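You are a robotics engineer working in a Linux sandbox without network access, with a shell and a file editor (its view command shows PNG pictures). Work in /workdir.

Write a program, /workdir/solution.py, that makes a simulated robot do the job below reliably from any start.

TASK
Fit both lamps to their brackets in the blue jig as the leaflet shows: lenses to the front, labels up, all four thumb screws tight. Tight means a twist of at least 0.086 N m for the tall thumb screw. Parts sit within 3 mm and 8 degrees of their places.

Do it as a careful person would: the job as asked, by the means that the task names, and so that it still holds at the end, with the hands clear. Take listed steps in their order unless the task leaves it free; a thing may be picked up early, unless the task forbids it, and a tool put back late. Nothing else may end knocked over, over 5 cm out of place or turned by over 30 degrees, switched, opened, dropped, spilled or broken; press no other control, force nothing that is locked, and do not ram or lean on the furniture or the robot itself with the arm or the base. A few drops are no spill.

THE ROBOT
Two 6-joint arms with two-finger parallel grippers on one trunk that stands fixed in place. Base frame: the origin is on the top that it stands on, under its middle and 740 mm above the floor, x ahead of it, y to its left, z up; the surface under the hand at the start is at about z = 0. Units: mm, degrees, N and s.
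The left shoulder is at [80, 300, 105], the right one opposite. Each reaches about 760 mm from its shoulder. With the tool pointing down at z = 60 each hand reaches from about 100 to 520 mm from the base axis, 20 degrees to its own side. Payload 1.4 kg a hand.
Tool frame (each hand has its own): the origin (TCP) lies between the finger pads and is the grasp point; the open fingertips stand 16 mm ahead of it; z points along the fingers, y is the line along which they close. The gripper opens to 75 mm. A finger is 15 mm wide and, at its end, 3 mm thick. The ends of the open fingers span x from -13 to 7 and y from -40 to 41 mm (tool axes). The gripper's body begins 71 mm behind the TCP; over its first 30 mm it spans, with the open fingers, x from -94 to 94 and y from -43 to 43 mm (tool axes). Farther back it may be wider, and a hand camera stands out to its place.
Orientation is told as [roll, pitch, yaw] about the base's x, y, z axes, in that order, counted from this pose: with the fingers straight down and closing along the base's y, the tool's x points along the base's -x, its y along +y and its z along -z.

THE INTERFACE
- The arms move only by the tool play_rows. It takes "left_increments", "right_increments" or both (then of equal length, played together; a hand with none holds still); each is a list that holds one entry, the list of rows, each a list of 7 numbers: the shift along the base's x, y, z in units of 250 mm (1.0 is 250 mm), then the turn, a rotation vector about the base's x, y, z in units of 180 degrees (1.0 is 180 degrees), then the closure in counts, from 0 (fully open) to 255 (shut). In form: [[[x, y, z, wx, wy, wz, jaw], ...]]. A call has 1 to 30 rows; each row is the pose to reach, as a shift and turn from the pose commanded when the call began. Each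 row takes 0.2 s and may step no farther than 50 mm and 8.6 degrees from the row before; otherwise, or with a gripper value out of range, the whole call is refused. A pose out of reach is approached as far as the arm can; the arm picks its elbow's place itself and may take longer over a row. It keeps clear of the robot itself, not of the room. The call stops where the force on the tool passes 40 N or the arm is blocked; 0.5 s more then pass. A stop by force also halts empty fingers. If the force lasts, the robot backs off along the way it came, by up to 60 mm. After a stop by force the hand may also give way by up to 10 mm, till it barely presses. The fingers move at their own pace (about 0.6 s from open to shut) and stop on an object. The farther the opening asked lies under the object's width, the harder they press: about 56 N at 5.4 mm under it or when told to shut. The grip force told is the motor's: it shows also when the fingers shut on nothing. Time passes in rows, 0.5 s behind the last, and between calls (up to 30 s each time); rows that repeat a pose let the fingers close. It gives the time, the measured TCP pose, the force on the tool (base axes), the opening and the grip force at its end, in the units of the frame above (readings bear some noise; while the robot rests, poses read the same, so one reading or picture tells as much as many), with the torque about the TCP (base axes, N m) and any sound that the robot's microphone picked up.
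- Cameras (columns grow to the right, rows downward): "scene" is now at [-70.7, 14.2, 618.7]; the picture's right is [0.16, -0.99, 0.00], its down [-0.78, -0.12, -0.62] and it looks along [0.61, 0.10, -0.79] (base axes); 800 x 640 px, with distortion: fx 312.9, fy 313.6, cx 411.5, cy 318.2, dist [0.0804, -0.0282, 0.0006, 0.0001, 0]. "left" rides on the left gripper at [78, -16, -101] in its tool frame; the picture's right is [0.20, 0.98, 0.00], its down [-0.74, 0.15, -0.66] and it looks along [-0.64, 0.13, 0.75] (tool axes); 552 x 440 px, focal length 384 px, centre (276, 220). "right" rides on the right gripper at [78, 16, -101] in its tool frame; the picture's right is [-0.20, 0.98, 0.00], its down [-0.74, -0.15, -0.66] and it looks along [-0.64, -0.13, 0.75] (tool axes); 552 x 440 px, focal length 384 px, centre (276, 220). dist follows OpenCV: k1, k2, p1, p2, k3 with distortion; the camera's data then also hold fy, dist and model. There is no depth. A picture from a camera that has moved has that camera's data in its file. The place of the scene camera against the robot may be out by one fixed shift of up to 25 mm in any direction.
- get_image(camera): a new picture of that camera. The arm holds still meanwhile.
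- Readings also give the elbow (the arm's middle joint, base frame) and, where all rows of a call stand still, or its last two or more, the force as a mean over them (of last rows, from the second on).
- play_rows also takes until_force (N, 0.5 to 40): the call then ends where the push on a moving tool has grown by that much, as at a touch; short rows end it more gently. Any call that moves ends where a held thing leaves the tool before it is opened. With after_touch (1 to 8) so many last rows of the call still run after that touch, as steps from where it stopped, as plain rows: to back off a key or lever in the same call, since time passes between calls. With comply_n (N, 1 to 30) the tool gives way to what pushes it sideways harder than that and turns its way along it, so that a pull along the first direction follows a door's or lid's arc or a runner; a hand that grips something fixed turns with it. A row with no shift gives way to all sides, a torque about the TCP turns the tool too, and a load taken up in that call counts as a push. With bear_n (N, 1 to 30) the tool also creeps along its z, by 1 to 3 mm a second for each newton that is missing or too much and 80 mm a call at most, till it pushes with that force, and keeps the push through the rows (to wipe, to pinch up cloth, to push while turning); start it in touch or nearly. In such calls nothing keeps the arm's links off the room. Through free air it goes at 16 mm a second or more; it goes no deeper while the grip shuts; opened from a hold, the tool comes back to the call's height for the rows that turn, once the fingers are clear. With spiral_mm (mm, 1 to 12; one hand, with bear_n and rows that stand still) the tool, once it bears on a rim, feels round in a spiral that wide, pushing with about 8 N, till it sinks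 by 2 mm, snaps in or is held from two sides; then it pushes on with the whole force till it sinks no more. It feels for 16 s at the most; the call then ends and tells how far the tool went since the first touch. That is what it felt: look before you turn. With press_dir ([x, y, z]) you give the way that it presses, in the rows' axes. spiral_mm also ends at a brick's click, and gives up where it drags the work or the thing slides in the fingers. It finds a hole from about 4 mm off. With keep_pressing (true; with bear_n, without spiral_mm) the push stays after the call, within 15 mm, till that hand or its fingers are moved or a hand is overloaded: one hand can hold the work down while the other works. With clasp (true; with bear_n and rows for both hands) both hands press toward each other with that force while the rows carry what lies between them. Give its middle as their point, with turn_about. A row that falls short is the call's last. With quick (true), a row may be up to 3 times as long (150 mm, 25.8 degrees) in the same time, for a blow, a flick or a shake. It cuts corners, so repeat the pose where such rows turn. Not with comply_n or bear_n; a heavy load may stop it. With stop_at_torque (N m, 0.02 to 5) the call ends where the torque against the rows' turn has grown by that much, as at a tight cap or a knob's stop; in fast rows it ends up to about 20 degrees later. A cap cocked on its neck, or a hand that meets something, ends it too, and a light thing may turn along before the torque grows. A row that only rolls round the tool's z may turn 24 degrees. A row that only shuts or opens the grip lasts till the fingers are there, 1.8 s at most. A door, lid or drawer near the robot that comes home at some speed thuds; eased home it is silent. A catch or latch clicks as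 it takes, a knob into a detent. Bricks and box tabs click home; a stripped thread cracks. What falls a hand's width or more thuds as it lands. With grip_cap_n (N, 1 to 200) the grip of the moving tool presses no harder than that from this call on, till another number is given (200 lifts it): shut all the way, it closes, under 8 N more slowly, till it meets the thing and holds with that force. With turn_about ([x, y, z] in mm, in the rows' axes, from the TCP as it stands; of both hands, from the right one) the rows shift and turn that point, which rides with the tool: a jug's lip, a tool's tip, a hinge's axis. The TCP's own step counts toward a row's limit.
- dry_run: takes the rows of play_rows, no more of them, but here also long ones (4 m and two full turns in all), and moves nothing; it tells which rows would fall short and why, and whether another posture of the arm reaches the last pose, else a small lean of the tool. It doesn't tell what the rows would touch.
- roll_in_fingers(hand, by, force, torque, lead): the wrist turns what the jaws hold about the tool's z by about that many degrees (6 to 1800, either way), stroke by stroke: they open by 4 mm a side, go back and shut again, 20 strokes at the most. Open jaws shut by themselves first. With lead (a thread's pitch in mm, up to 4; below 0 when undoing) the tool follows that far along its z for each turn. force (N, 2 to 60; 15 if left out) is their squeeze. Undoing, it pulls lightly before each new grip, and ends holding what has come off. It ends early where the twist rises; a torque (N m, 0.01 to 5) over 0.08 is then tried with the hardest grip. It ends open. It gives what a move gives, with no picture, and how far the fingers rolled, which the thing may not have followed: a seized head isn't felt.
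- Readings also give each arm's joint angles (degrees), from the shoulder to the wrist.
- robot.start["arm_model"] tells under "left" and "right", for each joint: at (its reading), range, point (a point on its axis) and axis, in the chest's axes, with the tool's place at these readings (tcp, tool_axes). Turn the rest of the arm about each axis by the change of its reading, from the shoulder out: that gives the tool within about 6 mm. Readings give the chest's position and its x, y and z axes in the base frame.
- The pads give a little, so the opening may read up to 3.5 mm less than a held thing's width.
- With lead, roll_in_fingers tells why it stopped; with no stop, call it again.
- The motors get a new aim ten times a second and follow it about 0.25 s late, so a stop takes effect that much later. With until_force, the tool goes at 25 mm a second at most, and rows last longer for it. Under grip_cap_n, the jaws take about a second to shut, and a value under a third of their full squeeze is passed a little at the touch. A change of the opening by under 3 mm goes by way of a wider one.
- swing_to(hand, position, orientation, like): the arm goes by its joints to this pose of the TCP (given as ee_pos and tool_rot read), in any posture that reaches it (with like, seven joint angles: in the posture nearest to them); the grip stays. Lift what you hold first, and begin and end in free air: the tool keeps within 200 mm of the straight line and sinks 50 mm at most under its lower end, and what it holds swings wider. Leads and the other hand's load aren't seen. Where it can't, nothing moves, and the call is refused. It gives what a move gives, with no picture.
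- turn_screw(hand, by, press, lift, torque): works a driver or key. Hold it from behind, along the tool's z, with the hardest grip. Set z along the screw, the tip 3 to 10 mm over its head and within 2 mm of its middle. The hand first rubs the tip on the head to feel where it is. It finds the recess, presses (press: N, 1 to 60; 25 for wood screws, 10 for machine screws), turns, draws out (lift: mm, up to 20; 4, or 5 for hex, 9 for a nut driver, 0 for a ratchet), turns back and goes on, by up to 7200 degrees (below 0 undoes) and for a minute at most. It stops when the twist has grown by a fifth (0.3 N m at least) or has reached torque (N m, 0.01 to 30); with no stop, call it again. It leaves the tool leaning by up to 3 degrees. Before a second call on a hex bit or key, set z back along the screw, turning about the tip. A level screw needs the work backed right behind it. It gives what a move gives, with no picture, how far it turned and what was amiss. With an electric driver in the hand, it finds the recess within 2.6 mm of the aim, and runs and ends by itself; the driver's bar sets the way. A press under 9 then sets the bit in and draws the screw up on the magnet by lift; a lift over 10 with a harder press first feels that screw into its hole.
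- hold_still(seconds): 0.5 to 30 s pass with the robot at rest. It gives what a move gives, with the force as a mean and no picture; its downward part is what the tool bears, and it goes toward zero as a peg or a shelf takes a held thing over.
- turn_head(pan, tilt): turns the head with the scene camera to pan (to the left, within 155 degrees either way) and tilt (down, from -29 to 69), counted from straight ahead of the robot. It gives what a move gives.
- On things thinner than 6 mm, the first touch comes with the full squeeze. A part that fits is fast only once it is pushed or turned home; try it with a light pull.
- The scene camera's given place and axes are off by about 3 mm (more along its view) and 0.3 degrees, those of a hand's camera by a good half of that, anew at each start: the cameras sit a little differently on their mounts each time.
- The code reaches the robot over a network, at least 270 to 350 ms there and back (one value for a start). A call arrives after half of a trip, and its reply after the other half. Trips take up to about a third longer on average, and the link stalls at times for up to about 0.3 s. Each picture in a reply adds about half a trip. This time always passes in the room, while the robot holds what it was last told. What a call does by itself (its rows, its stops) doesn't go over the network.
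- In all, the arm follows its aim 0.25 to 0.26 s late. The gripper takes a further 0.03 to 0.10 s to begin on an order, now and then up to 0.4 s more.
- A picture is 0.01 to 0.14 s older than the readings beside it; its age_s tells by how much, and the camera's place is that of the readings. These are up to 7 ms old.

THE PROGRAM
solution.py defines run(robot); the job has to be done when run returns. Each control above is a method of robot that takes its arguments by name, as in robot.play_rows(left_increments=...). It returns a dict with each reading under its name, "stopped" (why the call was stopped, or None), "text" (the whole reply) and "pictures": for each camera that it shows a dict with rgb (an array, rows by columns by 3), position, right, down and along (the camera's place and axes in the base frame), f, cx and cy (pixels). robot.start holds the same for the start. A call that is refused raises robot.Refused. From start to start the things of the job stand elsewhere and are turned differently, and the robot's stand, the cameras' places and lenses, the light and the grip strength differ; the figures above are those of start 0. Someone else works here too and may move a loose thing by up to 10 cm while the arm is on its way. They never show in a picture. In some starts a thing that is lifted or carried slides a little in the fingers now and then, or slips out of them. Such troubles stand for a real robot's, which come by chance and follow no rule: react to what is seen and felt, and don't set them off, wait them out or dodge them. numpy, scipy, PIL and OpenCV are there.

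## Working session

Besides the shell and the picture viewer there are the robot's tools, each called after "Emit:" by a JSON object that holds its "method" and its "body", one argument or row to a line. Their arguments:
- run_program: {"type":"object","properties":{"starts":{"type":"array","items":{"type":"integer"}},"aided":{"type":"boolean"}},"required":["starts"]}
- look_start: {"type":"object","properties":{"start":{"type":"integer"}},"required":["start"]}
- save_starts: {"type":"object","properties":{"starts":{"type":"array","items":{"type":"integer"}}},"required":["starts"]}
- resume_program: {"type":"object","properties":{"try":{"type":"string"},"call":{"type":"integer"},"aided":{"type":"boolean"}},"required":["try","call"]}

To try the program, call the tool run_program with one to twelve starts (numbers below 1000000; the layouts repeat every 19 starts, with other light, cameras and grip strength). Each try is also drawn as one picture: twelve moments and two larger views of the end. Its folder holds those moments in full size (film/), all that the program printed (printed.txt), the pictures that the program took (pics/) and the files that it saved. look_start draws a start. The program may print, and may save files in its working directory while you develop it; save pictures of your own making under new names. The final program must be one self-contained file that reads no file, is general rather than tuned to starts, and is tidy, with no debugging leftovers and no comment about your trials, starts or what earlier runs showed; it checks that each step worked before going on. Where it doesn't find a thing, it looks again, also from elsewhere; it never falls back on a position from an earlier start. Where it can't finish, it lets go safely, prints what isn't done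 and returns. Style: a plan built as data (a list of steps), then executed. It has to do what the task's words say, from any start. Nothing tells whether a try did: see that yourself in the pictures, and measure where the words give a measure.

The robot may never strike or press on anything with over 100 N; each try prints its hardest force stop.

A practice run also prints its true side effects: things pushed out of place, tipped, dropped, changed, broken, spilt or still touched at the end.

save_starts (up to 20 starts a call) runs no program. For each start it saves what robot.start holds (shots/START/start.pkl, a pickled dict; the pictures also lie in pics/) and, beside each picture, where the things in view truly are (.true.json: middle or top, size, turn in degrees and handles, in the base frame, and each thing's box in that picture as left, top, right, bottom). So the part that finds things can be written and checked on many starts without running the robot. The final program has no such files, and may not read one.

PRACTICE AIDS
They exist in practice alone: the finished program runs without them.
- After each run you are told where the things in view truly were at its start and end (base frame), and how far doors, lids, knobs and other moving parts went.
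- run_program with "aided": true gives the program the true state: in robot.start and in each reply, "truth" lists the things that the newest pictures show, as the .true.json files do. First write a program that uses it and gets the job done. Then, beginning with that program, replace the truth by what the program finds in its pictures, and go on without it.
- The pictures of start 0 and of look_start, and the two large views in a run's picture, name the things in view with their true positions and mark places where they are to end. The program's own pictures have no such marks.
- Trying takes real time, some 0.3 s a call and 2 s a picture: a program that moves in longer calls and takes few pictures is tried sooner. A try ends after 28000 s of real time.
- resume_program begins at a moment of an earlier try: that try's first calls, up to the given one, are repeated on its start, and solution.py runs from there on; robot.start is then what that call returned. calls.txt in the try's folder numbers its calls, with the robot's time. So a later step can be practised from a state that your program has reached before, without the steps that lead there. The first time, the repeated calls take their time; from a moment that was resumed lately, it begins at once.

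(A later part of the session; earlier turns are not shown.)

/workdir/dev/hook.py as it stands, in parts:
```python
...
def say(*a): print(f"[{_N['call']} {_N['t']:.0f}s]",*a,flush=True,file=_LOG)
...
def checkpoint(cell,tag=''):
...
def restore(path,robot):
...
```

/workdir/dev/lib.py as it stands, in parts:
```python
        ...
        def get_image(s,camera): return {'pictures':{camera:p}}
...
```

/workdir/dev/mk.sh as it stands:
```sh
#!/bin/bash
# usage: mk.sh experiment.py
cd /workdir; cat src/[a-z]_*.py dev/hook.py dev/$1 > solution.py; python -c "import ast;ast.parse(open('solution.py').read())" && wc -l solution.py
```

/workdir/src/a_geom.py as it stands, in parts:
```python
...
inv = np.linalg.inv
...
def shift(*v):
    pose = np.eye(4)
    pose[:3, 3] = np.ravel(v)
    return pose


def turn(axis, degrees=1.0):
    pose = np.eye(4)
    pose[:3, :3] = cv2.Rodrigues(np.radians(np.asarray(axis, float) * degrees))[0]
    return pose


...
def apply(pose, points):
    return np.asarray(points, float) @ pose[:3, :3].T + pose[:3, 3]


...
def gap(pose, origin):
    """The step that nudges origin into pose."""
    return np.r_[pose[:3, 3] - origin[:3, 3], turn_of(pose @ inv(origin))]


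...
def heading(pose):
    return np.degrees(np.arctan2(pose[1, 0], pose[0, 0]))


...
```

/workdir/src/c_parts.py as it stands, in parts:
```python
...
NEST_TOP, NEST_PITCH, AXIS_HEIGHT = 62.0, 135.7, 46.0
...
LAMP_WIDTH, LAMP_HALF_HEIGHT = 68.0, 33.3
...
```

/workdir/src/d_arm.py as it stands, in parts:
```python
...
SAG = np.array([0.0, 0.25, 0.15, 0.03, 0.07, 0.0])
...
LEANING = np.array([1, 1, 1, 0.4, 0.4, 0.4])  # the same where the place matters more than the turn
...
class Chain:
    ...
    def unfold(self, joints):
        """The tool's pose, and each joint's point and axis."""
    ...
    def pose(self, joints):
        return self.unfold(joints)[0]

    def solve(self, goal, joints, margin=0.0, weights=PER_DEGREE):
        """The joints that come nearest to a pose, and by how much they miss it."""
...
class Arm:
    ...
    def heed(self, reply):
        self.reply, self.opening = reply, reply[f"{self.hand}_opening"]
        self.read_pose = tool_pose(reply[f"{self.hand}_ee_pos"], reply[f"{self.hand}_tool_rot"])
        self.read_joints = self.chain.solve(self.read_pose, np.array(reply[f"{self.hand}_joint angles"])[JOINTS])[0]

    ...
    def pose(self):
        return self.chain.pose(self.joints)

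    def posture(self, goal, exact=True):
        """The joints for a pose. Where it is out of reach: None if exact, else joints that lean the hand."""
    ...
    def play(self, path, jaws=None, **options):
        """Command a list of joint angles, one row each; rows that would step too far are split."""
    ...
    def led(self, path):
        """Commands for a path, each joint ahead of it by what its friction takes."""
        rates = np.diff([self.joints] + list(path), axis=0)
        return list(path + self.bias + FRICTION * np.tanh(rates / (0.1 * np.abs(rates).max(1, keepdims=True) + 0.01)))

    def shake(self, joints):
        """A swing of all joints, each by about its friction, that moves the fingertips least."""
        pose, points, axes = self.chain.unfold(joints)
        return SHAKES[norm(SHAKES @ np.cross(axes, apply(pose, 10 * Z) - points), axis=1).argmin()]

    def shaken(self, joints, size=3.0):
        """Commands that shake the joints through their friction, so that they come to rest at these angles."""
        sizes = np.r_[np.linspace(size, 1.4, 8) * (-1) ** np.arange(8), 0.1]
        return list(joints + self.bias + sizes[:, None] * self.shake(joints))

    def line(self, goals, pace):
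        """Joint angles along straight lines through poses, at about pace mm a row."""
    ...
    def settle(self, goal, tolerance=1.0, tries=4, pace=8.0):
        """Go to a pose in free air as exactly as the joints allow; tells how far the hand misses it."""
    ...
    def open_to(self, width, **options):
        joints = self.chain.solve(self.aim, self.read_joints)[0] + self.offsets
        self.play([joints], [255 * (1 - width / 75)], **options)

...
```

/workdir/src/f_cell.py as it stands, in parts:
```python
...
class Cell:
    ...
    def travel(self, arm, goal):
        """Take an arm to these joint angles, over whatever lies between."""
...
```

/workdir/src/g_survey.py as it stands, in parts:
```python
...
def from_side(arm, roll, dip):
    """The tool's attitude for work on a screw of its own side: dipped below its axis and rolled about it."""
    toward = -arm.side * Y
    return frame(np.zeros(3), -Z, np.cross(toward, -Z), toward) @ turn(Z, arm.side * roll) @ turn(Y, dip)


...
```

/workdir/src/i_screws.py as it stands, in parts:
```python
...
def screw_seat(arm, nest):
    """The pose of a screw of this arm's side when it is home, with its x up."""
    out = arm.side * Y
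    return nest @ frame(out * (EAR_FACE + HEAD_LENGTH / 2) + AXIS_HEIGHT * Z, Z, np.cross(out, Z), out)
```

```bash
cd /workdir
cat > dev/xc.py <<'E'
def setup(robot,path):
    global cell,arm,th,S
    cell=restore(path,robot); arm=cell.right; th=arm.load
    nest=shift(-1.2,0.8,-0.3)@cell.nest(0); S=screw_seat(arm,nest); arm.bias=-SAG
def goal(spin,d): return S@shift(0,0,d)@turn(Z,spin)@inv(th.pose)
def twist():
    r=arm.reply; F=np.array(r[arm.hand+'_wrist_force']); T=np.array(r[arm.hand+'_ft_torque'])
    return (T+np.cross((arm.pose[:3,3]-(arm.pose@th.pose)[:3,3])/1000,F))@S[:3,2]
def off(tag):
    rel=inv(S)@arm.pose@th.pose
    T=arm.robot.get_image(camera='right')['truth']; T={t['name'].split()[-1]:t for t in T if abs(t['centre'][0]-300)<50 and abs(t['centre'][1]-20)<90}
    c=np.array(T['screw']['centre'])-[299,20,108]
    say('R',tag,rel[:3,3],f'spin {heading(rel):.1f} twist {twist():.3f} true',np.array([c[2],-c[0],-c[1]-38.5]),T['screw']['tilt'],T['screw']['foot_top_z'],'br',np.array(T['bracket']['centre'])-[299,20,90],T['bracket']['tilt'],'lamp',np.array(T['lamp']['centre'])-[305,20,108],T['lamp']['tilt'],'F',arm.reply['right_wrist_force'],arm.opening,arm.reply['right_gripper_force'])
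    return -c[1]-38.5
def arc(a,b,d,step):
    q=arm.joints; out=[]
    for s in np.linspace(a,b,int(abs(a-b)/step)+2)[1:]:
        q=arm.chain.solve(goal(s,d),q,3,LEANING)[0]; out.append(q)
    return np.array(out)
E
cat dev/xc.py - > dev/x12.py <<'E'
def main(robot):
    setup(robot,'/workdir/runs/021_start6/ck/0341.pkl')
    c=arm.led(arc(-40,20,1,7.5)); arm.play(c)
    for k in range(3):
        arm.play(arm.shaken(arm.posture(goal(20,0.5)))); off('free')
    arm.open_to(0); off('shut')
    for s in range(20,-36,-4):
        arm.play(arm.shaken(arm.posture(goal(s,0.5)))); off(f'cmd {s}')
        if abs(twist())>0.6: break
    arm.open_to(31); off('open'); off('open')
E
dev/mk.sh x12.py
```

```text
1220 solution.py
```

Emit:
{"method": "resume_program", "body": {
  "try": "021_start6",
  "call": 341,
  "aided": true
}}

```text
start 6: the program ran to its end; ended at 792 s after 40 calls; force stops 0; side effects: none; picture: runs/022_start6/film.png
truly, at the start (base frame, mm): steel lamp bracket middle [204.0, 114.0, 28.0], turned -30.0 degrees; taped spot lamp middle [398.0, 157.0, 33.0], turned -49.0 degrees; steel lamp bracket middle [295.0, 261.0, 28.0], turned -60.0 degrees; taped spot lamp middle [433.0, 304.0, 33.0], turned -97.0 degrees; tall thumb screw middle [204.0, -250.0, 17.0], turned -74.0 degrees; tall thumb screw middle [190.0, -202.0, 17.0], turned -74.0 degrees; tall thumb screw middle [177.0, -154.0, 17.0], turned -74.0 degrees; tall thumb screw middle [380.0, -156.0, 9.0], turned -161.0 degrees; leaflet middle [616.0, 135.0, 133.0], turned -92.0 degrees; screw holder middle [183.0, -178.0, 8.0], turned -74.0 degrees
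truly, at the end (base frame, mm): steel lamp bracket middle [435.0, 20.0, 90.0], turned 90.0 degrees; taped spot lamp middle [441.0, 21.0, 108.0], turned -90.0 degrees; steel lamp bracket middle [299.0, 20.0, 90.0], turned -90.0 degrees; taped spot lamp middle [305.0, 19.0, 108.0], turned -90.0 degrees; tall thumb screw middle [204.0, -251.0, 17.0], turned -74.0 degrees; tall thumb screw middle [191.0, -202.0, 17.0], turned -74.0 degrees; tall thumb screw middle [299.0, -19.0, 108.0], turned 0.0 degrees; tall thumb screw middle [380.0, -156.0, 9.0], turned -161.0 degrees; screw holder middle [184.0, -178.0, 8.0], turned -74.0 degrees; white tray middle [57.0, 745.0, 13.0], turned -90.0 degrees; leaflet middle [616.0, 135.0, 133.0], turned -92.0 degrees
```

```bash
cd /workdir; grep -v "play r" runs/022_start6/log.txt | cut -c1-250
```

```text
[344 726s] R free [-1.38  0.51  1.49] spin 19.9 twist -0.011 true [ 0.  -0.   0.5] 90 [95.0, 121.0] br [0. 0. 0.] 1 lamp [ 0. -1.  0.] 90 F [0.9, -0.1, -0.2] 31.1 0.0
[346 729s] R free [ 2.62 -0.92  1.03] spin 20.2 twist 0.041 true [ 0.  -0.   0.5] 90 [95.0, 121.0] br [0. 0. 0.] 1 lamp [ 0. -1.  0.] 90 F [-0.6, -0.7, 0.5] 31.1 0.1
[348 733s] R free [ 1.06 -0.02  0.64] spin 20.1 twist 0.009 true [ 0.  -0.   0.5] 90 [95.0, 121.0] br [0. 0. 0.] 1 lamp [ 0. -1.  0.] 90 F [0.4, 1.1, -0.4] 31.1 0.1
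[350 735s] R shut [1.15 0.38 0.24] spin 20.1 twist 0.049 true [ 0.  -1.   0.5] 90 [95.0, 121.0] br [0. 0. 1.] 0 lamp [ 0. -1.  0.] 91 F [0.5, -0.7, -0.3] 19.6 52.6
[352 738s] R cmd 20 [ 1.24 -0.17  0.53] spin 19.9 twist -0.002 true [ 0.  -1.   0.5] 90 [95.0, 122.0] br [0. 0. 1.] 0 lamp [ 0. -1.  0.] 91 F [1.1, 0.7, 0.0] 19.6 51.6
[354 742s] R cmd 16 [ 1.01 -0.59  0.69] spin 16.3 twist 0.070 true [ 1.  -1.   0.5] 90 [96.0, 121.0] br [0. 0. 1.] 0 lamp [1. 0. 0.] 91 F [-0.5, -0.2, -1.0] 19.6 51.7
[356 746s] R cmd 12 [ 0.83 -0.04  0.23] spin 12.3 twist 0.021 true [ 1.  -1.   0.5] 90 [96.0, 121.0] br [0. 0. 1.] 1 lamp [ 1. -1.  0.] 92 F [-0.5, -0.5, 0.1] 19.6 52.2
[358 750s] R cmd 8 [ 0.75 -0.33  0.66] spin 8.3 twist 0.050 true [ 1.  -1.   0.5] 90 [97.0, 120.0] br [0. 0. 1.] 1 lamp [ 1. -1.  0.] 92 F [0.4, 0.8, -0.1] 19.6 52.2
[360 754s] R cmd 4 [ 0.53 -1.01  1.32] spin 4.4 twist 0.071 true [ 1.  -1.   0.5] 90 [98.0, 120.0] br [0. 0. 1.] 1 lamp [ 1. -1.  0.] 92 F [-0.5, 0.8, 0.5] 19.6 52.3
[362 758s] R cmd 0 [ 0.18 -0.21  0.75] spin 0.4 twist 0.041 true [ 1.  -1.   0.5] 90 [98.0, 120.0] br [0. 0. 1.] 1 lamp [ 1. -1.  0.] 92 F [-0.8, -0.3, -0.4] 19.6 52.6
[364 762s] R cmd -4 [ 0.23 -0.13  0.77] spin -3.8 twist -0.010 true [ 1.  -1.   0.5] 90 [97.0, 120.0] br [0. 0. 1.] 1 lamp [ 1. -1.  1.] 92 F [-0.3, -0.2, -0.1] 19.6 51.6
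[366 766s] R cmd -8 [ 0.2  -0.58  1.5 ] spin -7.8 twist 0.029 true [ 1.  -1.   0.5] 90 [97.0, 121.0] br [0. 0. 1.] 1 lamp [ 1. -1.  1.] 92 F [0.2, 0.1, -0.2] 19.6 51.8
[368 770s] R cmd -12 [-0.01 -0.14  1.43] spin -11.4 twist 0.061 true [ 1.  -1.   0.5] 90 [96.0, 121.0] br [0. 0. 1.] 1 lamp [ 1. -1.  1.] 92 F [-0.6, 0.4, -0.6] 19.6 51.6
[370 774s] R cmd -16 [-0.05  0.06  1.08] spin -15.7 twist 0.063 true [ 1.  -1.   0.5] 90 [96.0, 122.0] br [0. 0. 1.] 2 lamp [ 1. -1.  1.] 93 F [-1.8, -0.1, 0.3] 19.6 52.2
[372 778s] R cmd -20 [-0.04 -0.04  1.21] spin -19.8 twist 0.019 true [ 1.  -1.   0.5] 90 [95.0, 123.0] br [0. 0. 1.] 2 lamp [ 1. -1.  1.] 93 F [1.4, -0.2, 1.2] 19.6 51.8
[374 782s] R cmd -24 [-0.35 -0.69  1.65] spin -23.5 twist 0.001 true [ 1.  -1.   0.5] 90 [95.0, 123.0] br [0. 0. 1.] 2 lamp [ 1. -1.  1.] 93 F [-0.1, -0.4, 0.3] 19.6 52.1
[376 786s] R cmd -28 [-0.59  0.01  1.09] spin -27.5 twist 0.042 true [ 1.  -1.   0.5] 90 [95.0, 123.0] br [0. 0. 1.] 2 lamp [ 1. -1.  1.] 93 F [-1.2, 0.9, 0.4] 19.6 52.1
[378 790s] R cmd -32 [-0.66 -0.42  1.54] spin -31.7 twist 0.021 true [ 1.  -1.   0.5] 90 [95.0, 124.0] br [1. 0. 1.] 2 lamp [ 1. -1.  1.] 93 F [-1.4, 1.0, -0.1] 19.6 51.7
[380 791s] R open [-0.56 -0.    1.14] spin -31.7 twist 0.007 true [ 0.  -0.   0.5] 90 [94.0, 122.0] br [0. 0. 0.] 1 lamp [ 0. -1.  0.] 90 F [2.7, -1.1, 0.0] 30.3 0.1
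[381 791s] R open [-0.56 -0.    1.14] spin -31.7 twist 0.007 true [ 0.  -0.   0.5] 90 [94.0, 122.0] br [0. 0. 0.] 1 lamp [ 0. -1.  0.] 90 F [2.7, -1.1, 0.0] 30.3 0.1
```

```bash
cd /workdir
cat dev/xc.py - > dev/x13.py <<'E'
def main(robot):
    setup(robot,'/workdir/runs/021_start6/ck/0341.pkl')
    for k in range(4):
        c=arm.led(arc(-40,40,1,7.5)); arm.play(c); arm.play(arm.shaken(arm.posture(goal(40,0.5)))); off('free')
        arm.open_to(0); a=40
        for s in (25,10,-5,-20,-35):
            arm.play(arm.led(arc(a,s,.5,7.5))+arm.shaken(arm.posture(goal(s,0.5)))); off(f'cmd {s}'); a=s
            if abs(twist())>0.5: break
        arm.open_to(31); off('open'); checkpoint(cell)
E
dev/mk.sh x13.py
```

```text
1219 solution.py
```

Emit:
{"method": "resume_program", "body": {
  "try": "021_start6",
  "call": 341,
  "aided": true
}}

```text
start 6: the program ran to its end; ended at 850 s after 64 calls; force stops 0; side effects: none; picture: runs/023_start6/film.png
truly, at the start (base frame, mm): steel lamp bracket middle [204.0, 114.0, 28.0], turned -30.0 degrees; taped spot lamp middle [398.0, 157.0, 33.0], turned -49.0 degrees; steel lamp bracket middle [295.0, 261.0, 28.0], turned -60.0 degrees; taped spot lamp middle [433.0, 304.0, 33.0], turned -97.0 degrees; tall thumb screw middle [204.0, -250.0, 17.0], turned -74.0 degrees; tall thumb screw middle [190.0, -202.0, 17.0], turned -74.0 degrees; tall thumb screw middle [177.0, -154.0, 17.0], turned -74.0 degrees; tall thumb screw middle [380.0, -156.0, 9.0], turned -161.0 degrees; leaflet middle [616.0, 135.0, 133.0], turned -92.0 degrees; screw holder middle [183.0, -178.0, 8.0], turned -74.0 degrees
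truly, at the end (base frame, mm): steel lamp bracket middle [435.0, 20.0, 90.0], turned 90.0 degrees; taped spot lamp middle [441.0, 21.0, 108.0], turned -90.0 degrees; steel lamp bracket middle [302.0, 21.0, 99.0], turned -90.0 degrees; taped spot lamp middle [317.0, 21.0, 109.0], turned -90.0 degrees; tall thumb screw middle [204.0, -251.0, 17.0], turned -74.0 degrees; tall thumb screw middle [191.0, -202.0, 17.0], turned -74.0 degrees; tall thumb screw middle [312.0, -17.0, 113.0], turned -180.0 degrees; tall thumb screw middle [380.0, -156.0, 9.0], turned -161.0 degrees; screw holder middle [184.0, -178.0, 8.0], turned -74.0 degrees; white tray middle [57.0, 745.0, 13.0], turned -90.0 degrees; leaflet middle [616.0, 135.0, 133.0], turned -92.0 degrees
```

```bash
cd /workdir; grep -v "play r" runs/023_start6/log.txt | cut -c1-250
```

```text
[344 726s] R free [-0.53  0.26  1.25] spin 39.9 twist -0.001 true [ 0.  -0.   0.5] 90 [95.0, 121.0] br [0. 0. 0.] 1 lamp [ 0. -1.  0.] 90 F [0.8, 0.6, -0.6] 31.1 0.0
[347 731s] R cmd 25 [ 0.04 -1.64  0.91] spin 25.4 twist 0.079 true [ 1.  -1.  -0.5] 90 [98.0, 120.0] br [1. 0. 1.] 2 lamp [1. 0. 1.] 93 F [1.2, 1.5, -0.5] 19.2 51.8
[349 736s] R cmd 10 [-0.96 -1.13  1.66] spin 10.8 twist 0.101 true [ 1.  -1.   0.5] 90 [97.0, 121.0] br [0. 0. 1.] 1 lamp [ 1. -1.  1.] 92 F [-0.8, 0.0, 0.6] 19.2 52.0
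[351 740s] R cmd -5 [-2.03 -0.61  1.62] spin -4.4 twist 0.019 true [ 2.  -1.   0.5] 90 [96.0, 123.0] br [0. 0. 2.] 2 lamp [ 1. -1.  1.] 93 F [0.3, 0.8, 0.0] 19.2 52.0
[353 745s] R cmd -20 [-2.6  -0.    1.47] spin -19.8 twist 0.020 true [ 2.  -2.  -0.5] 90 [95.0, 124.0] br [1. 0. 2.] 2 lamp [2. 0. 1.] 93 F [0.5, -0.3, 0.7] 19.2 52.3
[355 750s] R cmd -35 [-2.28  0.94  1.65] spin -35.0 twist 0.021 true [ 2.  -2.  -0.5] 89 [95.0, 125.0] br [1. 0. 2.] 2 lamp [2. 0. 1.] 93 F [-1.6, 1.4, -0.6] 19.2 51.6
[357 751s] R open [-2.28  0.94  1.65] spin -35.0 twist -0.008 true [ 0.  -0.   0.5] 90 [93.0, 123.0] br [0. 0. 0.] 1 lamp [ 0. -1.  0.] 90 F [-1.7, 0.2, -0.8] 31.1 0.1
[357 751s] checkpoint 
[360 758s] R free [-2.25  0.29  2.08] spin 39.8 twist -0.019 true [ 0.  -0.   0.5] 90 [93.0, 123.0] br [0. 0. 0.] 1 lamp [ 0. -1.  0.] 90 F [0.1, -0.2, -1.0] 31.1 0.0
[363 764s] R cmd 25 [-1.63 -2.6   1.35] spin 25.8 twist 0.189 true [ 2.  -2.  -0.5] 90 [95.0, 125.0] br [1. 0. 2.] 2 lamp [2. 0. 2.] 94 F [1.5, -0.2, -1.9] 19.2 52.2
[365 768s] R cmd 10 [-1.92 -2.21  2.9 ] spin 11.4 twist 0.128 true [ 3.  -2.   0.5] 90 [97.0, 125.0] br [1. 0. 4.] 2 lamp [ 2. -1.  3.] 94 F [1.5, 0.9, -2.5] 19.2 51.8
[367 773s] R cmd -5 [-2.88 -1.17  2.06] spin -4.1 twist 0.132 true [ 3.  -2.  -0.5] 89 [98.0, 124.0] br [1. 0. 3.] 3 lamp [2. 0. 2.] 94 F [-0.5, 0.9, -1.6] 19.2 52.2
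[369 777s] R cmd -20 [-3.48  1.06  1.69] spin -19.3 twist 0.051 true [ 3.  -2.  -0.5] 89 [100.0, 122.0] br [1. 0. 3.] 3 lamp [2. 0. 2.] 94 F [-1.2, -0.4, -1.5] 19.2 51.5
[371 782s] R cmd -35 [-3.33  2.46  1.98] spin -35.3 twist 0.069 true [ 3.  -2.  -1.5] 88 [100.0, 123.0] br [1. 0. 2.] 3 lamp [2. 1. 2.] 94 F [-2.1, 1.5, -2.3] 19.2 51.9
[373 784s] R open [-3.66  3.07  1.5 ] spin -35.3 twist 0.030 true [ 0.  -0.   0.5] 90 [97.0, 119.0] br [0. 0. 0.] 1 lamp [ 0. -1.  0.] 91 F [0.0, 1.1, 0.3] 31.4 0.1
[373 784s] checkpoint 
[376 791s] R free [ 1.29 -0.47  1.02] spin 40.1 twist 0.038 true [ 0.  -0.   0.5] 90 [97.0, 119.0] br [0. 0. 0.] 1 lamp [ 0. -1.  0.] 91 F [1.4, -0.8, -1.0] 31.4 0.0
[379 796s] R cmd 25 [ 2.27 -2.26  0.54] spin 26.5 twist 0.169 true [ 2.  -2.  -0.5] 89 [99.0, 122.0] br [1. 0. 2.] 3 lamp [2. 0. 1.] 94 F [0.5, 0.3, -0.7] 19.6 52.0
[381 801s] R cmd 10 [-0.1  -2.01  1.21] spin 10.9 twist 0.028 true [ 2.  -1.  -0.5] 90 [98.0, 121.0] br [1. 0. 2.] 2 lamp [2. 0. 1.] 93 F [1.3, 0.9, -1.1] 19.2 52.3
[383 806s] R cmd -5 [-1.2  -1.74  0.79] spin -3.7 twist 0.079 true [ 2.  -2.  -0.5] 89 [98.0, 123.0] br [1. 0. 2.] 3 lamp [2. 0. 1.] 94 F [0.7, 0.1, -1.3] 19.6 52.5
[385 810s] R cmd -20 [-0.96 -0.65  0.82] spin -19.7 twist 0.051 true [ 2.  -2.  -0.5] 89 [98.0, 123.0] br [1. 0. 2.] 2 lamp [2. 0. 1.] 94 F [-0.5, 0.0, -0.1] 19.2 52.0
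[387 815s] R cmd -35 [-1.94  0.97  0.94] spin -34.0 twist 0.150 true [ 3.  -2.  -0.5] 89 [98.0, 124.0] br [1. 0. 2.] 3 lamp [2. 0. 1.] 94 F [0.2, 1.3, -0.9] 19.2 51.5
[389 817s] R open [-1.65  1.27  0.95] spin -34.4 twist 0.030 true [ 0.  -0.   0.5] 90 [96.0, 120.0] br [0. 0. 0.] 1 lamp [ 0. -1.  0.] 91 F [0.0, -0.2, 0.0] 31.4 0.0
[389 817s] checkpoint 
[392 824s] R free [-1.49 -0.1   2.27] spin 39.6 twist -0.021 true [ 0.  -0.   0.5] 90 [96.0, 120.0] br [0. 0. 0.] 1 lamp [ 0. -1.  0.] 91 F [0.9, 0.0, 0.2] 31.4 0.1
[395 829s] R cmd 25 [ 1.6  -3.14  1.9 ] spin 26.5 twist 0.146 true [ 5.  -2.   0.5] 90 [100.0, 125.0] br [1. 0. 5.] 3 lamp [ 3. -1.  4.] 95 F [2.0, 0.6, -0.6] 19.2 52.1
[397 834s] R cmd 10 [-0.28 -3.06  2.56] spin 11.1 twist 0.089 true [ 6.  -3.   1.5] 90 [101.0, 127.0] br [ 2. -1.  7.] 5 lamp [ 4. -2.  6.] 96 F [1.1, -0.1, -1.4] 19.2 51.9
[399 838s] R cmd -5 [-0.49 -5.86  2.81] spin -3.6 twist 0.061 true [ 7.  -7.   0.5] 90 [101.0, 129.0] br [ 2. -1.  8.] 19 lamp [ 8. -2.  5.] 111 F [0.7, -0.5, -1.2] 19.2 51.8
[401 843s] R cmd -20 [-0.85 -6.    1.71] spin -19.0 twist -0.036 true [  7.  -11.    0.5] 90 [100.0, 130.0] br [ 1.  0. 10.] 35 lamp [11. -1.  3.] 126 F [3.3, 1.6, 0.0] 19.2 51.9
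[403 848s] R cmd -35 [ 0.7  -9.54 -0.2 ] spin -31.7 twist 0.097 true [  8.  -16.   -1.5] 91 [102.0, 131.0] br [ 4.  2. 15.] 47 lamp [15.  1.  4.] 138 F [1.3, 0.4, -1.1] 19.2 52.1
[405 849s] R open [ 0.17 -5.36  1.07] spin -33.0 twist 0.120 true [  5.  -13.   -1.5] 90 [98.0, 128.0] br [3. 1. 9.] 36 lamp [12.  1.  1.] 128 F [0.0, 0.6, -0.5] 31.1 0.0
[405 849s] checkpoint 
```

```bash
cd /workdir
cat >> dev/xc.py <<'E'
COMPLIANCE=np.array([.72,.72,.72,5.7,5.7,5.7])
def shaky(arm,path,size):
    path=np.array(path); n=len(path)+len(path)%2
    path=np.vstack([path,[path[-1]]*(n-len(path)+4)])
    sizes=np.r_[np.full(len(path)-4,size),np.linspace(size,1.4,4)]*(-1)**np.arange(len(path))
    arm.play(list(path+arm.bias+sizes[:,None]*arm.shake(path[-1]))+[path[-1]+arm.bias])
def hold(L,N,force):
    L.bias=-SAG; L.open_to(0,grip_cap_n=200)
    tip=apply(N,[-6,6*L.side,AXIS_HEIGHT+LAMP_HALF_HEIGHT])
    at=lambda z:shift(tip+z*Z)@from_side(L,10,48)@shift(-5,0,-16)
    cell.travel(L,L.posture(at(35),False)); L.settle(at(6),tolerance=2,tries=2)
    shaky(L,L.line([at(-3)],2),2.6); say('touch',gap(L.pose,at(0)))
    q=L.joints; T,P,A=L.chain.unfold(q); dq=COMPLIANCE*(np.cross(A,apply(T,[5,0,16])-P)@(-force*Z))/1000
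    shaky(L,[q+dq*f for f in (.25,.5,.75,1)],2.6); say('bear',gap(L.pose,at(0)),dq,L.reply[L.hand+'_wrist_force'])
    return at
E
cat dev/xc.py - > dev/x14.py <<'E'
def main(robot):
    setup(robot,'/workdir/runs/021_start6/ck/0341.pkl')
    L=cell.left; at=hold(L,cell.nest(0),12); off('held'); checkpoint(cell)
    for k in range(9):
        c=arm.led(arc(-40,40,1,7.5)); arm.play(c+arm.shaken(arm.posture(goal(40,0.5)))); off('free')
        arm.open_to(0); a=40
        for s in (15,-10,-35):
            arm.play(arm.led(arc(a,s,.5,7.5))+arm.shaken(arm.posture(goal(s,0.5)))); off(f'cmd {s}'); a=s
        arm.open_to(31); off('open'); L.heed(arm.reply); say('L',gap(L.pose,at(0)),L.reply['left_wrist_force']); checkpoint(cell)
E
dev/mk.sh x14.py
```

```text
1234 solution.py
```

Emit:
{"method": "resume_program", "body": {
  "try": "021_start6",
  "call": 341,
  "aided": true
}}

```text
start 6: the program ran to its end; ended at 880 s after 69 calls; force stops 0; side effects: wb lamp1 is still touched; picture: runs/024_start6/film.png
truly, at the start (base frame, mm): steel lamp bracket middle [204.0, 114.0, 28.0], turned -30.0 degrees; taped spot lamp middle [398.0, 157.0, 33.0], turned -49.0 degrees; steel lamp bracket middle [295.0, 261.0, 28.0], turned -60.0 degrees; taped spot lamp middle [433.0, 304.0, 33.0], turned -97.0 degrees; tall thumb screw middle [204.0, -250.0, 17.0], turned -74.0 degrees; tall thumb screw middle [190.0, -202.0, 17.0], turned -74.0 degrees; tall thumb screw middle [177.0, -154.0, 17.0], turned -74.0 degrees; tall thumb screw middle [380.0, -156.0, 9.0], turned -161.0 degrees; leaflet middle [616.0, 135.0, 133.0], turned -92.0 degrees; screw holder middle [183.0, -178.0, 8.0], turned -74.0 degrees
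truly, at the end (base frame, mm): steel lamp bracket middle [435.0, 20.0, 90.0], turned 90.0 degrees; taped spot lamp middle [441.0, 21.0, 108.0], turned -90.0 degrees; steel lamp bracket middle [299.0, 20.0, 90.0], turned -89.0 degrees; taped spot lamp middle [305.0, 20.0, 108.0], turned -89.0 degrees; tall thumb screw middle [204.0, -251.0, 17.0], turned -74.0 degrees; tall thumb screw middle [191.0, -202.0, 17.0], turned -74.0 degrees; tall thumb screw middle [299.0, -18.0, 108.0], turned -179.0 degrees; tall thumb screw middle [380.0, -156.0, 9.0], turned -161.0 degrees; screw holder middle [184.0, -178.0, 8.0], turned -74.0 degrees; leaflet middle [616.0, 135.0, 133.0], turned -92.0 degrees
[410 880s] STOPPED play_rows: stopped in row 11 (right hand): the held thing left the tool; the commanded pose is now the measured one
[410 880s]  recent call last):
  File "solution.py", line 1182, in run
    try: main(Spy(robot))
         ~~~~^^^^^^^^^^^^
  File "solution.py", line 1233, in main
    arm.play(arm.led(arc(a,s,.5,7.5))+arm.shaken(arm.posture(goal(s,0.5)))); off(f'cmd {s}'); a=s
    ~~~~~~~~^^^^^^^^^^^^^^^^^^^^^^^^^^^^^^^^^^^^^^^^^^^^^^^^^^^^^^^^^^^^^^^
  File "solution.py", line 1137, in _pl
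    try: _play(s,path,*a,**k)
         ~~~~~^^^^^^^^^^^^^^^
  File "solution.py", line 479, in play
    raise Trouble(f"the {self.hand} hand was stopped: {self.reply['stopped']}")
<run_path>.Trouble: the right hand was stopped: stopped in row 11 (right hand): the held thing left the tool; the commanded pose is now the measured one
```

```bash
cd /workdir; grep -v "play r" runs/024_start6/log.txt | cut -c1-220
```

```text
[342 721s]     play l 1 at [259.89 587.4  195.15] q-cmd [-0.05 -0.24 -0.19  0.13  0.07 -0.02] open 0.0 39.8 F [-1.2, -0.4, -0.5]
[343 727s]     play l 25 at [292.29  31.03 190.83] q-cmd [-0.14 -0.35  0.15  0.41  0.26  0.82] open 0.0 39.2 F [-1.0, -0.2, -1.4]
[344 731s]     play l 13 at [293.55  28.77 162.47] q-cmd [-0.05 -0.02 -0.1   0.13  0.08  0.21] open 0.0 39.0 F [-0.3, -0.9, -1.0]
[344 731s]   settle left 1 calls [ 0.04  0.47  0.62  0.01 -0.08  0.2 ] bias [-0.   -0.18 -0.15 -0.04 -0.15 -0.07]
[345 736s]     play l 11 at [293.89  25.63 158.55] q-cmd [-0.06 -0.21 -0.6  -0.1  -0.72  0.  ] open 0.0 39.9 F [0.9, -0.6, 1.6]
[345 736s] touch [ 0.38 -2.67  2.7  -1.03 -0.27 -0.38]
[346 739s]     play l 9 at [291.76  28.18 154.96] q-cmd [-0.09 -2.8  -3.16 -7.87 -2.48 -0.65] open 0.0 39.3 F [1.2, 0.2, 12.8]
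[346 739s] bear [-1.75 -0.11 -0.88 -0.27  0.57 -0.35] [0.   2.98 3.28 8.71 2.43 0.6 ] [1.2, 0.2, 12.8]
[347 739s] R held [-0.87  0.63  0.36] spin -39.9 twist 0.077 true [ 0.  -0.   0.5] 90 [95.0, 121.0] br [0. 0. 0.] 1 lamp [ 0. -1.  0.] 90 F [-6.2, 0.9, -1.2] 31.1 0.0
[347 739s] checkpoint 
[349 745s] R free [0.55 0.59 0.24] spin 40.0 twist -0.003 true [ 0.  -0.   0.5] 90 [95.0, 121.0] br [0. 0. 0.] 1 lamp [ 0. -1.  0.] 90 F [2.0, -0.5, -0.8] 31.1 0.1
[352 751s] R cmd 15 [-1.1   0.02  0.9 ] spin 15.2 twist -0.072 true [0.  1.  0.5] 90 [97.0, 119.0] br [0. 0. 1.] 1 lamp [ 0. -1.  0.] 90 F [1.4, 1.2, 0.0] 19.2 52.7
[354 756s] R cmd -10 [-3.04  0.58  0.95] spin -9.6 twist 0.060 true [ 0.  -0.   0.5] 90 [94.0, 122.0] br [0. 0. 0.] 1 lamp [ 0. -1.  0.] 90 F [-1.1, 0.3, -0.2] 19.2 51.5
[356 761s] R cmd -35 [-2.96  1.23  0.98] spin -33.8 twist 0.184 true [ 1.  -1.  -0.5] 90 [94.0, 123.0] br [0. 0. 1.] 0 lamp [1. 0. 0.] 91 F [-2.6, 0.1, 0.7] 19.2 52.1
[358 763s] R open [-2.85  1.36  0.98] spin -34.1 twist 0.070 true [ 0.  -0.  -0.5] 90 [93.0, 123.0] br [0. 0. 0.] 1 lamp [0. 0. 0.] 90 F [-1.6, 0.1, -1.3] 31.4 0.1
[358 763s] L [-1.64  0.69 -0.63 -0.23  0.26 -0.18] [0.0, -0.4, 10.0]
[358 763s] checkpoint 
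[360 769s] R free [-0.95 -0.04  0.97] spin 39.8 twist -0.030 true [ 0.  -0.  -0.5] 90 [93.0, 123.0] br [0. 0. 0.] 1 lamp [0. 0. 0.] 90 F [0.5, 0.7, -0.2] 31.4 0.1
[363 775s] R cmd 15 [-3.43 -2.2   1.47] spin 16.4 twist 0.348 true [ 1.  -0.   0.5] 90 [94.0, 123.0] br [0. 0. 1.] 1 lamp [ 0. -1.  0.] 91 F [0.8, 1.8, 0.9] 19.2 51.7
[365 780s] R cmd -10 [-4.7  -0.29  1.51] spin -8.7 twist 0.312 true [ 1.  -1.   0.5] 90 [97.0, 121.0] br [0. 0. 1.] 1 lamp [ 1. -1.  1.] 92 F [-1.2, -0.4, 0.0] 19.2 51.6
[367 785s] R cmd -35 [-5.37  2.72  1.64] spin -34.0 twist 0.267 true [ 1.  -1.  -0.5] 90 [97.0, 120.0] br [0. 0. 1.] 1 lamp [1. 0. 0.] 91 F [-4.2, 0.7, 0.3] 19.2 51.8
[369 787s] R open [-5.17  2.72  1.73] spin -34.2 twist 0.083 true [ 0.  -0.  -0.5] 90 [96.0, 120.0] br [0. 0. 0.] 1 lamp [0. 0. 0.] 90 F [-2.6, 0.2, -0.7] 31.4 0.2
[369 787s] L [-1.54  0.79 -0.41 -0.25  0.19 -0.01] [0.7, 0.0, 10.4]
[369 787s] checkpoint 
[371 793s] R free [1.9  0.17 0.5 ] spin 40.2 twist -0.020 true [ 0.  -0.  -0.5] 90 [96.0, 119.0] br [0. 0. 0.] 1 lamp [0. 0. 0.] 90 F [0.7, 0.7, -1.0] 31.4 0.0
[374 799s] R cmd 15 [-0.31  0.16  0.79] spin 15.1 twist -0.062 true [ 0.  -0.  -0.5] 90 [96.0, 120.0] br [0. 0. 0.] 1 lamp [0. 0. 0.] 90 F [1.9, 0.9, -0.4] 19.2 51.9
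[376 804s] R cmd -10 [-2.73  0.44  1.15] spin -9.4 twist 0.250 true [ 0.  -0.  -0.5] 90 [96.0, 120.0] br [0. 0. 0.] 0 lamp [0. 0. 0.] 90 F [0.2, 0.5, 1.0] 19.6 52.3
[378 809s] R cmd -35 [-4.36  1.82  1.12] spin -34.0 twist 0.299 true [ 1.  -1.  -0.5] 90 [96.0, 121.0] br [0. 0. 1.] 2 lamp [1. 0. 1.] 92 F [-0.1, -1.9, 0.6] 19.2 52.0
[380 811s] R open [-3.99  2.26  1.11] spin -34.6 twist 0.041 true [ 0.  -0.  -0.5] 90 [96.0, 120.0] br [0. 0. 0.] 1 lamp [0. 0. 0.] 90 F [-0.9, -0.3, -0.8] 31.4 0.0
[380 811s] L [-1.53  1.   -0.61 -0.15  0.17 -0.01] [0.3, -1.1, 9.9]
[380 811s] checkpoint 
[382 817s] R free [ 2.28 -0.14  0.3 ] spin 40.1 twist -0.052 true [ 0.  -0.  -0.5] 90 [96.0, 120.0] br [0. 0. 0.] 0 lamp [0. 0. 0.] 90 F [1.1, 0.6, 0.5] 31.4 0.1
[385 823s] R cmd 15 [ 0.58 -0.72  0.78] spin 16.6 twist 0.292 true [ 0.  -0.  -0.5] 90 [96.0, 121.0] br [0. 0. 1.] 0 lamp [0. 0. 0.] 91 F [-0.6, -1.0, -0.2] 19.6 51.7
[387 828s] R cmd -10 [-2.42  0.04  1.04] spin -8.6 twist 0.320 true [ 1.  -1.  -0.5] 90 [96.0, 121.0] br [0. 0. 1.] 1 lamp [1. 0. 0.] 91 F [-2.0, 0.5, 0.0] 19.6 51.8
[389 833s] R cmd -35 [-5.13  2.87  1.28] spin -34.2 twist 0.300 true [ 1.  -1.  -0.5] 90 [96.0, 121.0] br [0. 0. 1.] 1 lamp [1. 0. 0.] 91 F [-0.7, -0.4, -0.6] 19.2 51.9
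[391 835s] R open [-4.97  3.11  1.18] spin -34.6 twist 0.040 true [ 0.  -0.  -0.5] 90 [95.0, 120.0] br [0. 0. 0.] 0 lamp [0. 0. 0.] 90 F [-0.2, -0.4, -1.1] 31.4 0.0
[391 835s] L [-1.33  1.   -0.63 -0.23  0.26 -0.08] [-0.3, 0.1, 9.0]
[391 835s] checkpoint 
[393 841s] R free [ 0.07 -0.19  0.63] spin 40.0 twist -0.002 true [ 0.  -0.  -0.5] 90 [95.0, 120.0] br [0. 0. 0.] 0 lamp [0. 0. 0.] 90 F [0.9, 0.8, 0.1] 31.4 0.0
[396 847s] R cmd 15 [-3.82 -2.29  1.67] spin 16.6 twist 0.347 true [ 1.  -1.   0.5] 90 [96.0, 122.0] br [0. 0. 1.] 1 lamp [ 1. -1.  0.] 92 F [1.4, 1.4, 0.3] 19.2 52.4
[398 852s] R cmd -10 [-8.07  0.18  1.89] spin -8.7 twist 0.210 true [ 1.  -1.   0.5] 90 [96.0, 122.0] br [0. 0. 1.] 2 lamp [ 1. -1.  1.] 92 F [0.6, 1.8, 0.6] 19.2 51.9
[400 858s] R cmd -35 [-6.54  3.97  2.1 ] spin -34.5 twist 0.203 true [ 0.  -1.   0.5] 90 [94.0, 122.0] br [0. 0. 1.] 0 lamp [1. 0. 0.] 91 F [-2.2, 1.0, -0.4] 19.2 51.8
[402 859s] R open [-6.23  3.84  2.38] spin -34.8 twist 0.041 true [ 0.  -0.  -0.5] 90 [94.0, 122.0] br [0. 0. 0.] 0 lamp [0. 0. 0.] 90 F [-0.8, 0.5, -0.8] 31.1 0.0
[402 859s] L [-1.33  0.79 -0.53 -0.23  0.26 -0.08] [0.8, -1.3, 9.9]
[402 859s] checkpoint 
[404 866s] R free [-1.75 -0.11  1.47] spin 39.8 twist 0.020 true [ 0.  -0.  -0.5] 90 [94.0, 122.0] br [0. 0. 0.] 0 lamp [0. 0. 0.] 90 F [0.5, 0.6, -0.9] 31.1 0.1
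[407 872s] R cmd 15 [-4.72 -2.72  1.84] spin 16.6 twist 0.368 true [ 1.  -1.  -0.5] 90 [95.0, 123.0] br [0. 0. 1.] 1 lamp [1. 0. 0.] 92 F [1.1, 0.8, 0.0] 18.9 51.8
[409 877s] R cmd -10 [-9.63  0.95  2.73] spin -9.6 twist 0.169 true [ 1.  -1.  -0.5] 89 [95.0, 123.0] br [0. 0. 1.] 1 lamp [1. 0. 0.] 92 F [1.2, 1.6, -0.4] 18.9 52.4
[410 880s] STOPPED play_rows: stopped in row 11 (right hand): the held thing left the tool; the commanded pose is now the measured one
[410 880s]   NOTE play_rows {'stopped in row 11 (right hand)': 'the held thing left the tool; the commanded pose is now the measured one'}
[410 880s]  recent call last):
  File "solution.py", line 1182, in run
    try: main(Spy(robot))
         ~~~~^^^^^^^^^^^^
  File "solution.py", line 1233, in main
    arm.play(arm.led(arc(a,s,.5,7.5))+arm.shaken(arm.posture(goal(s,0.5)))); off(f'cmd {s}'); a=s
    ~~~~~~~~^^^^^^^^^^^^^^^^^^^^^^^^^^^^^^^^^^^^^^^^^^^^^^^^^^^^^^^^^^^^^^^
  File "solution.py", line 1137, in _pl
    try: _play(s,path,*a,**k)
         ~~~~~^^^^^^^^^^^^^^^
  File "solution.py", line 479, in play
    raise Trouble(f"the {self.hand} hand was stopped: {self.reply['stopped']}")
<run_path>.Trouble: the right hand was stopped: stopped in row 11 (right hand): the held thing left the tool; the commanded pose is now the measured one
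```

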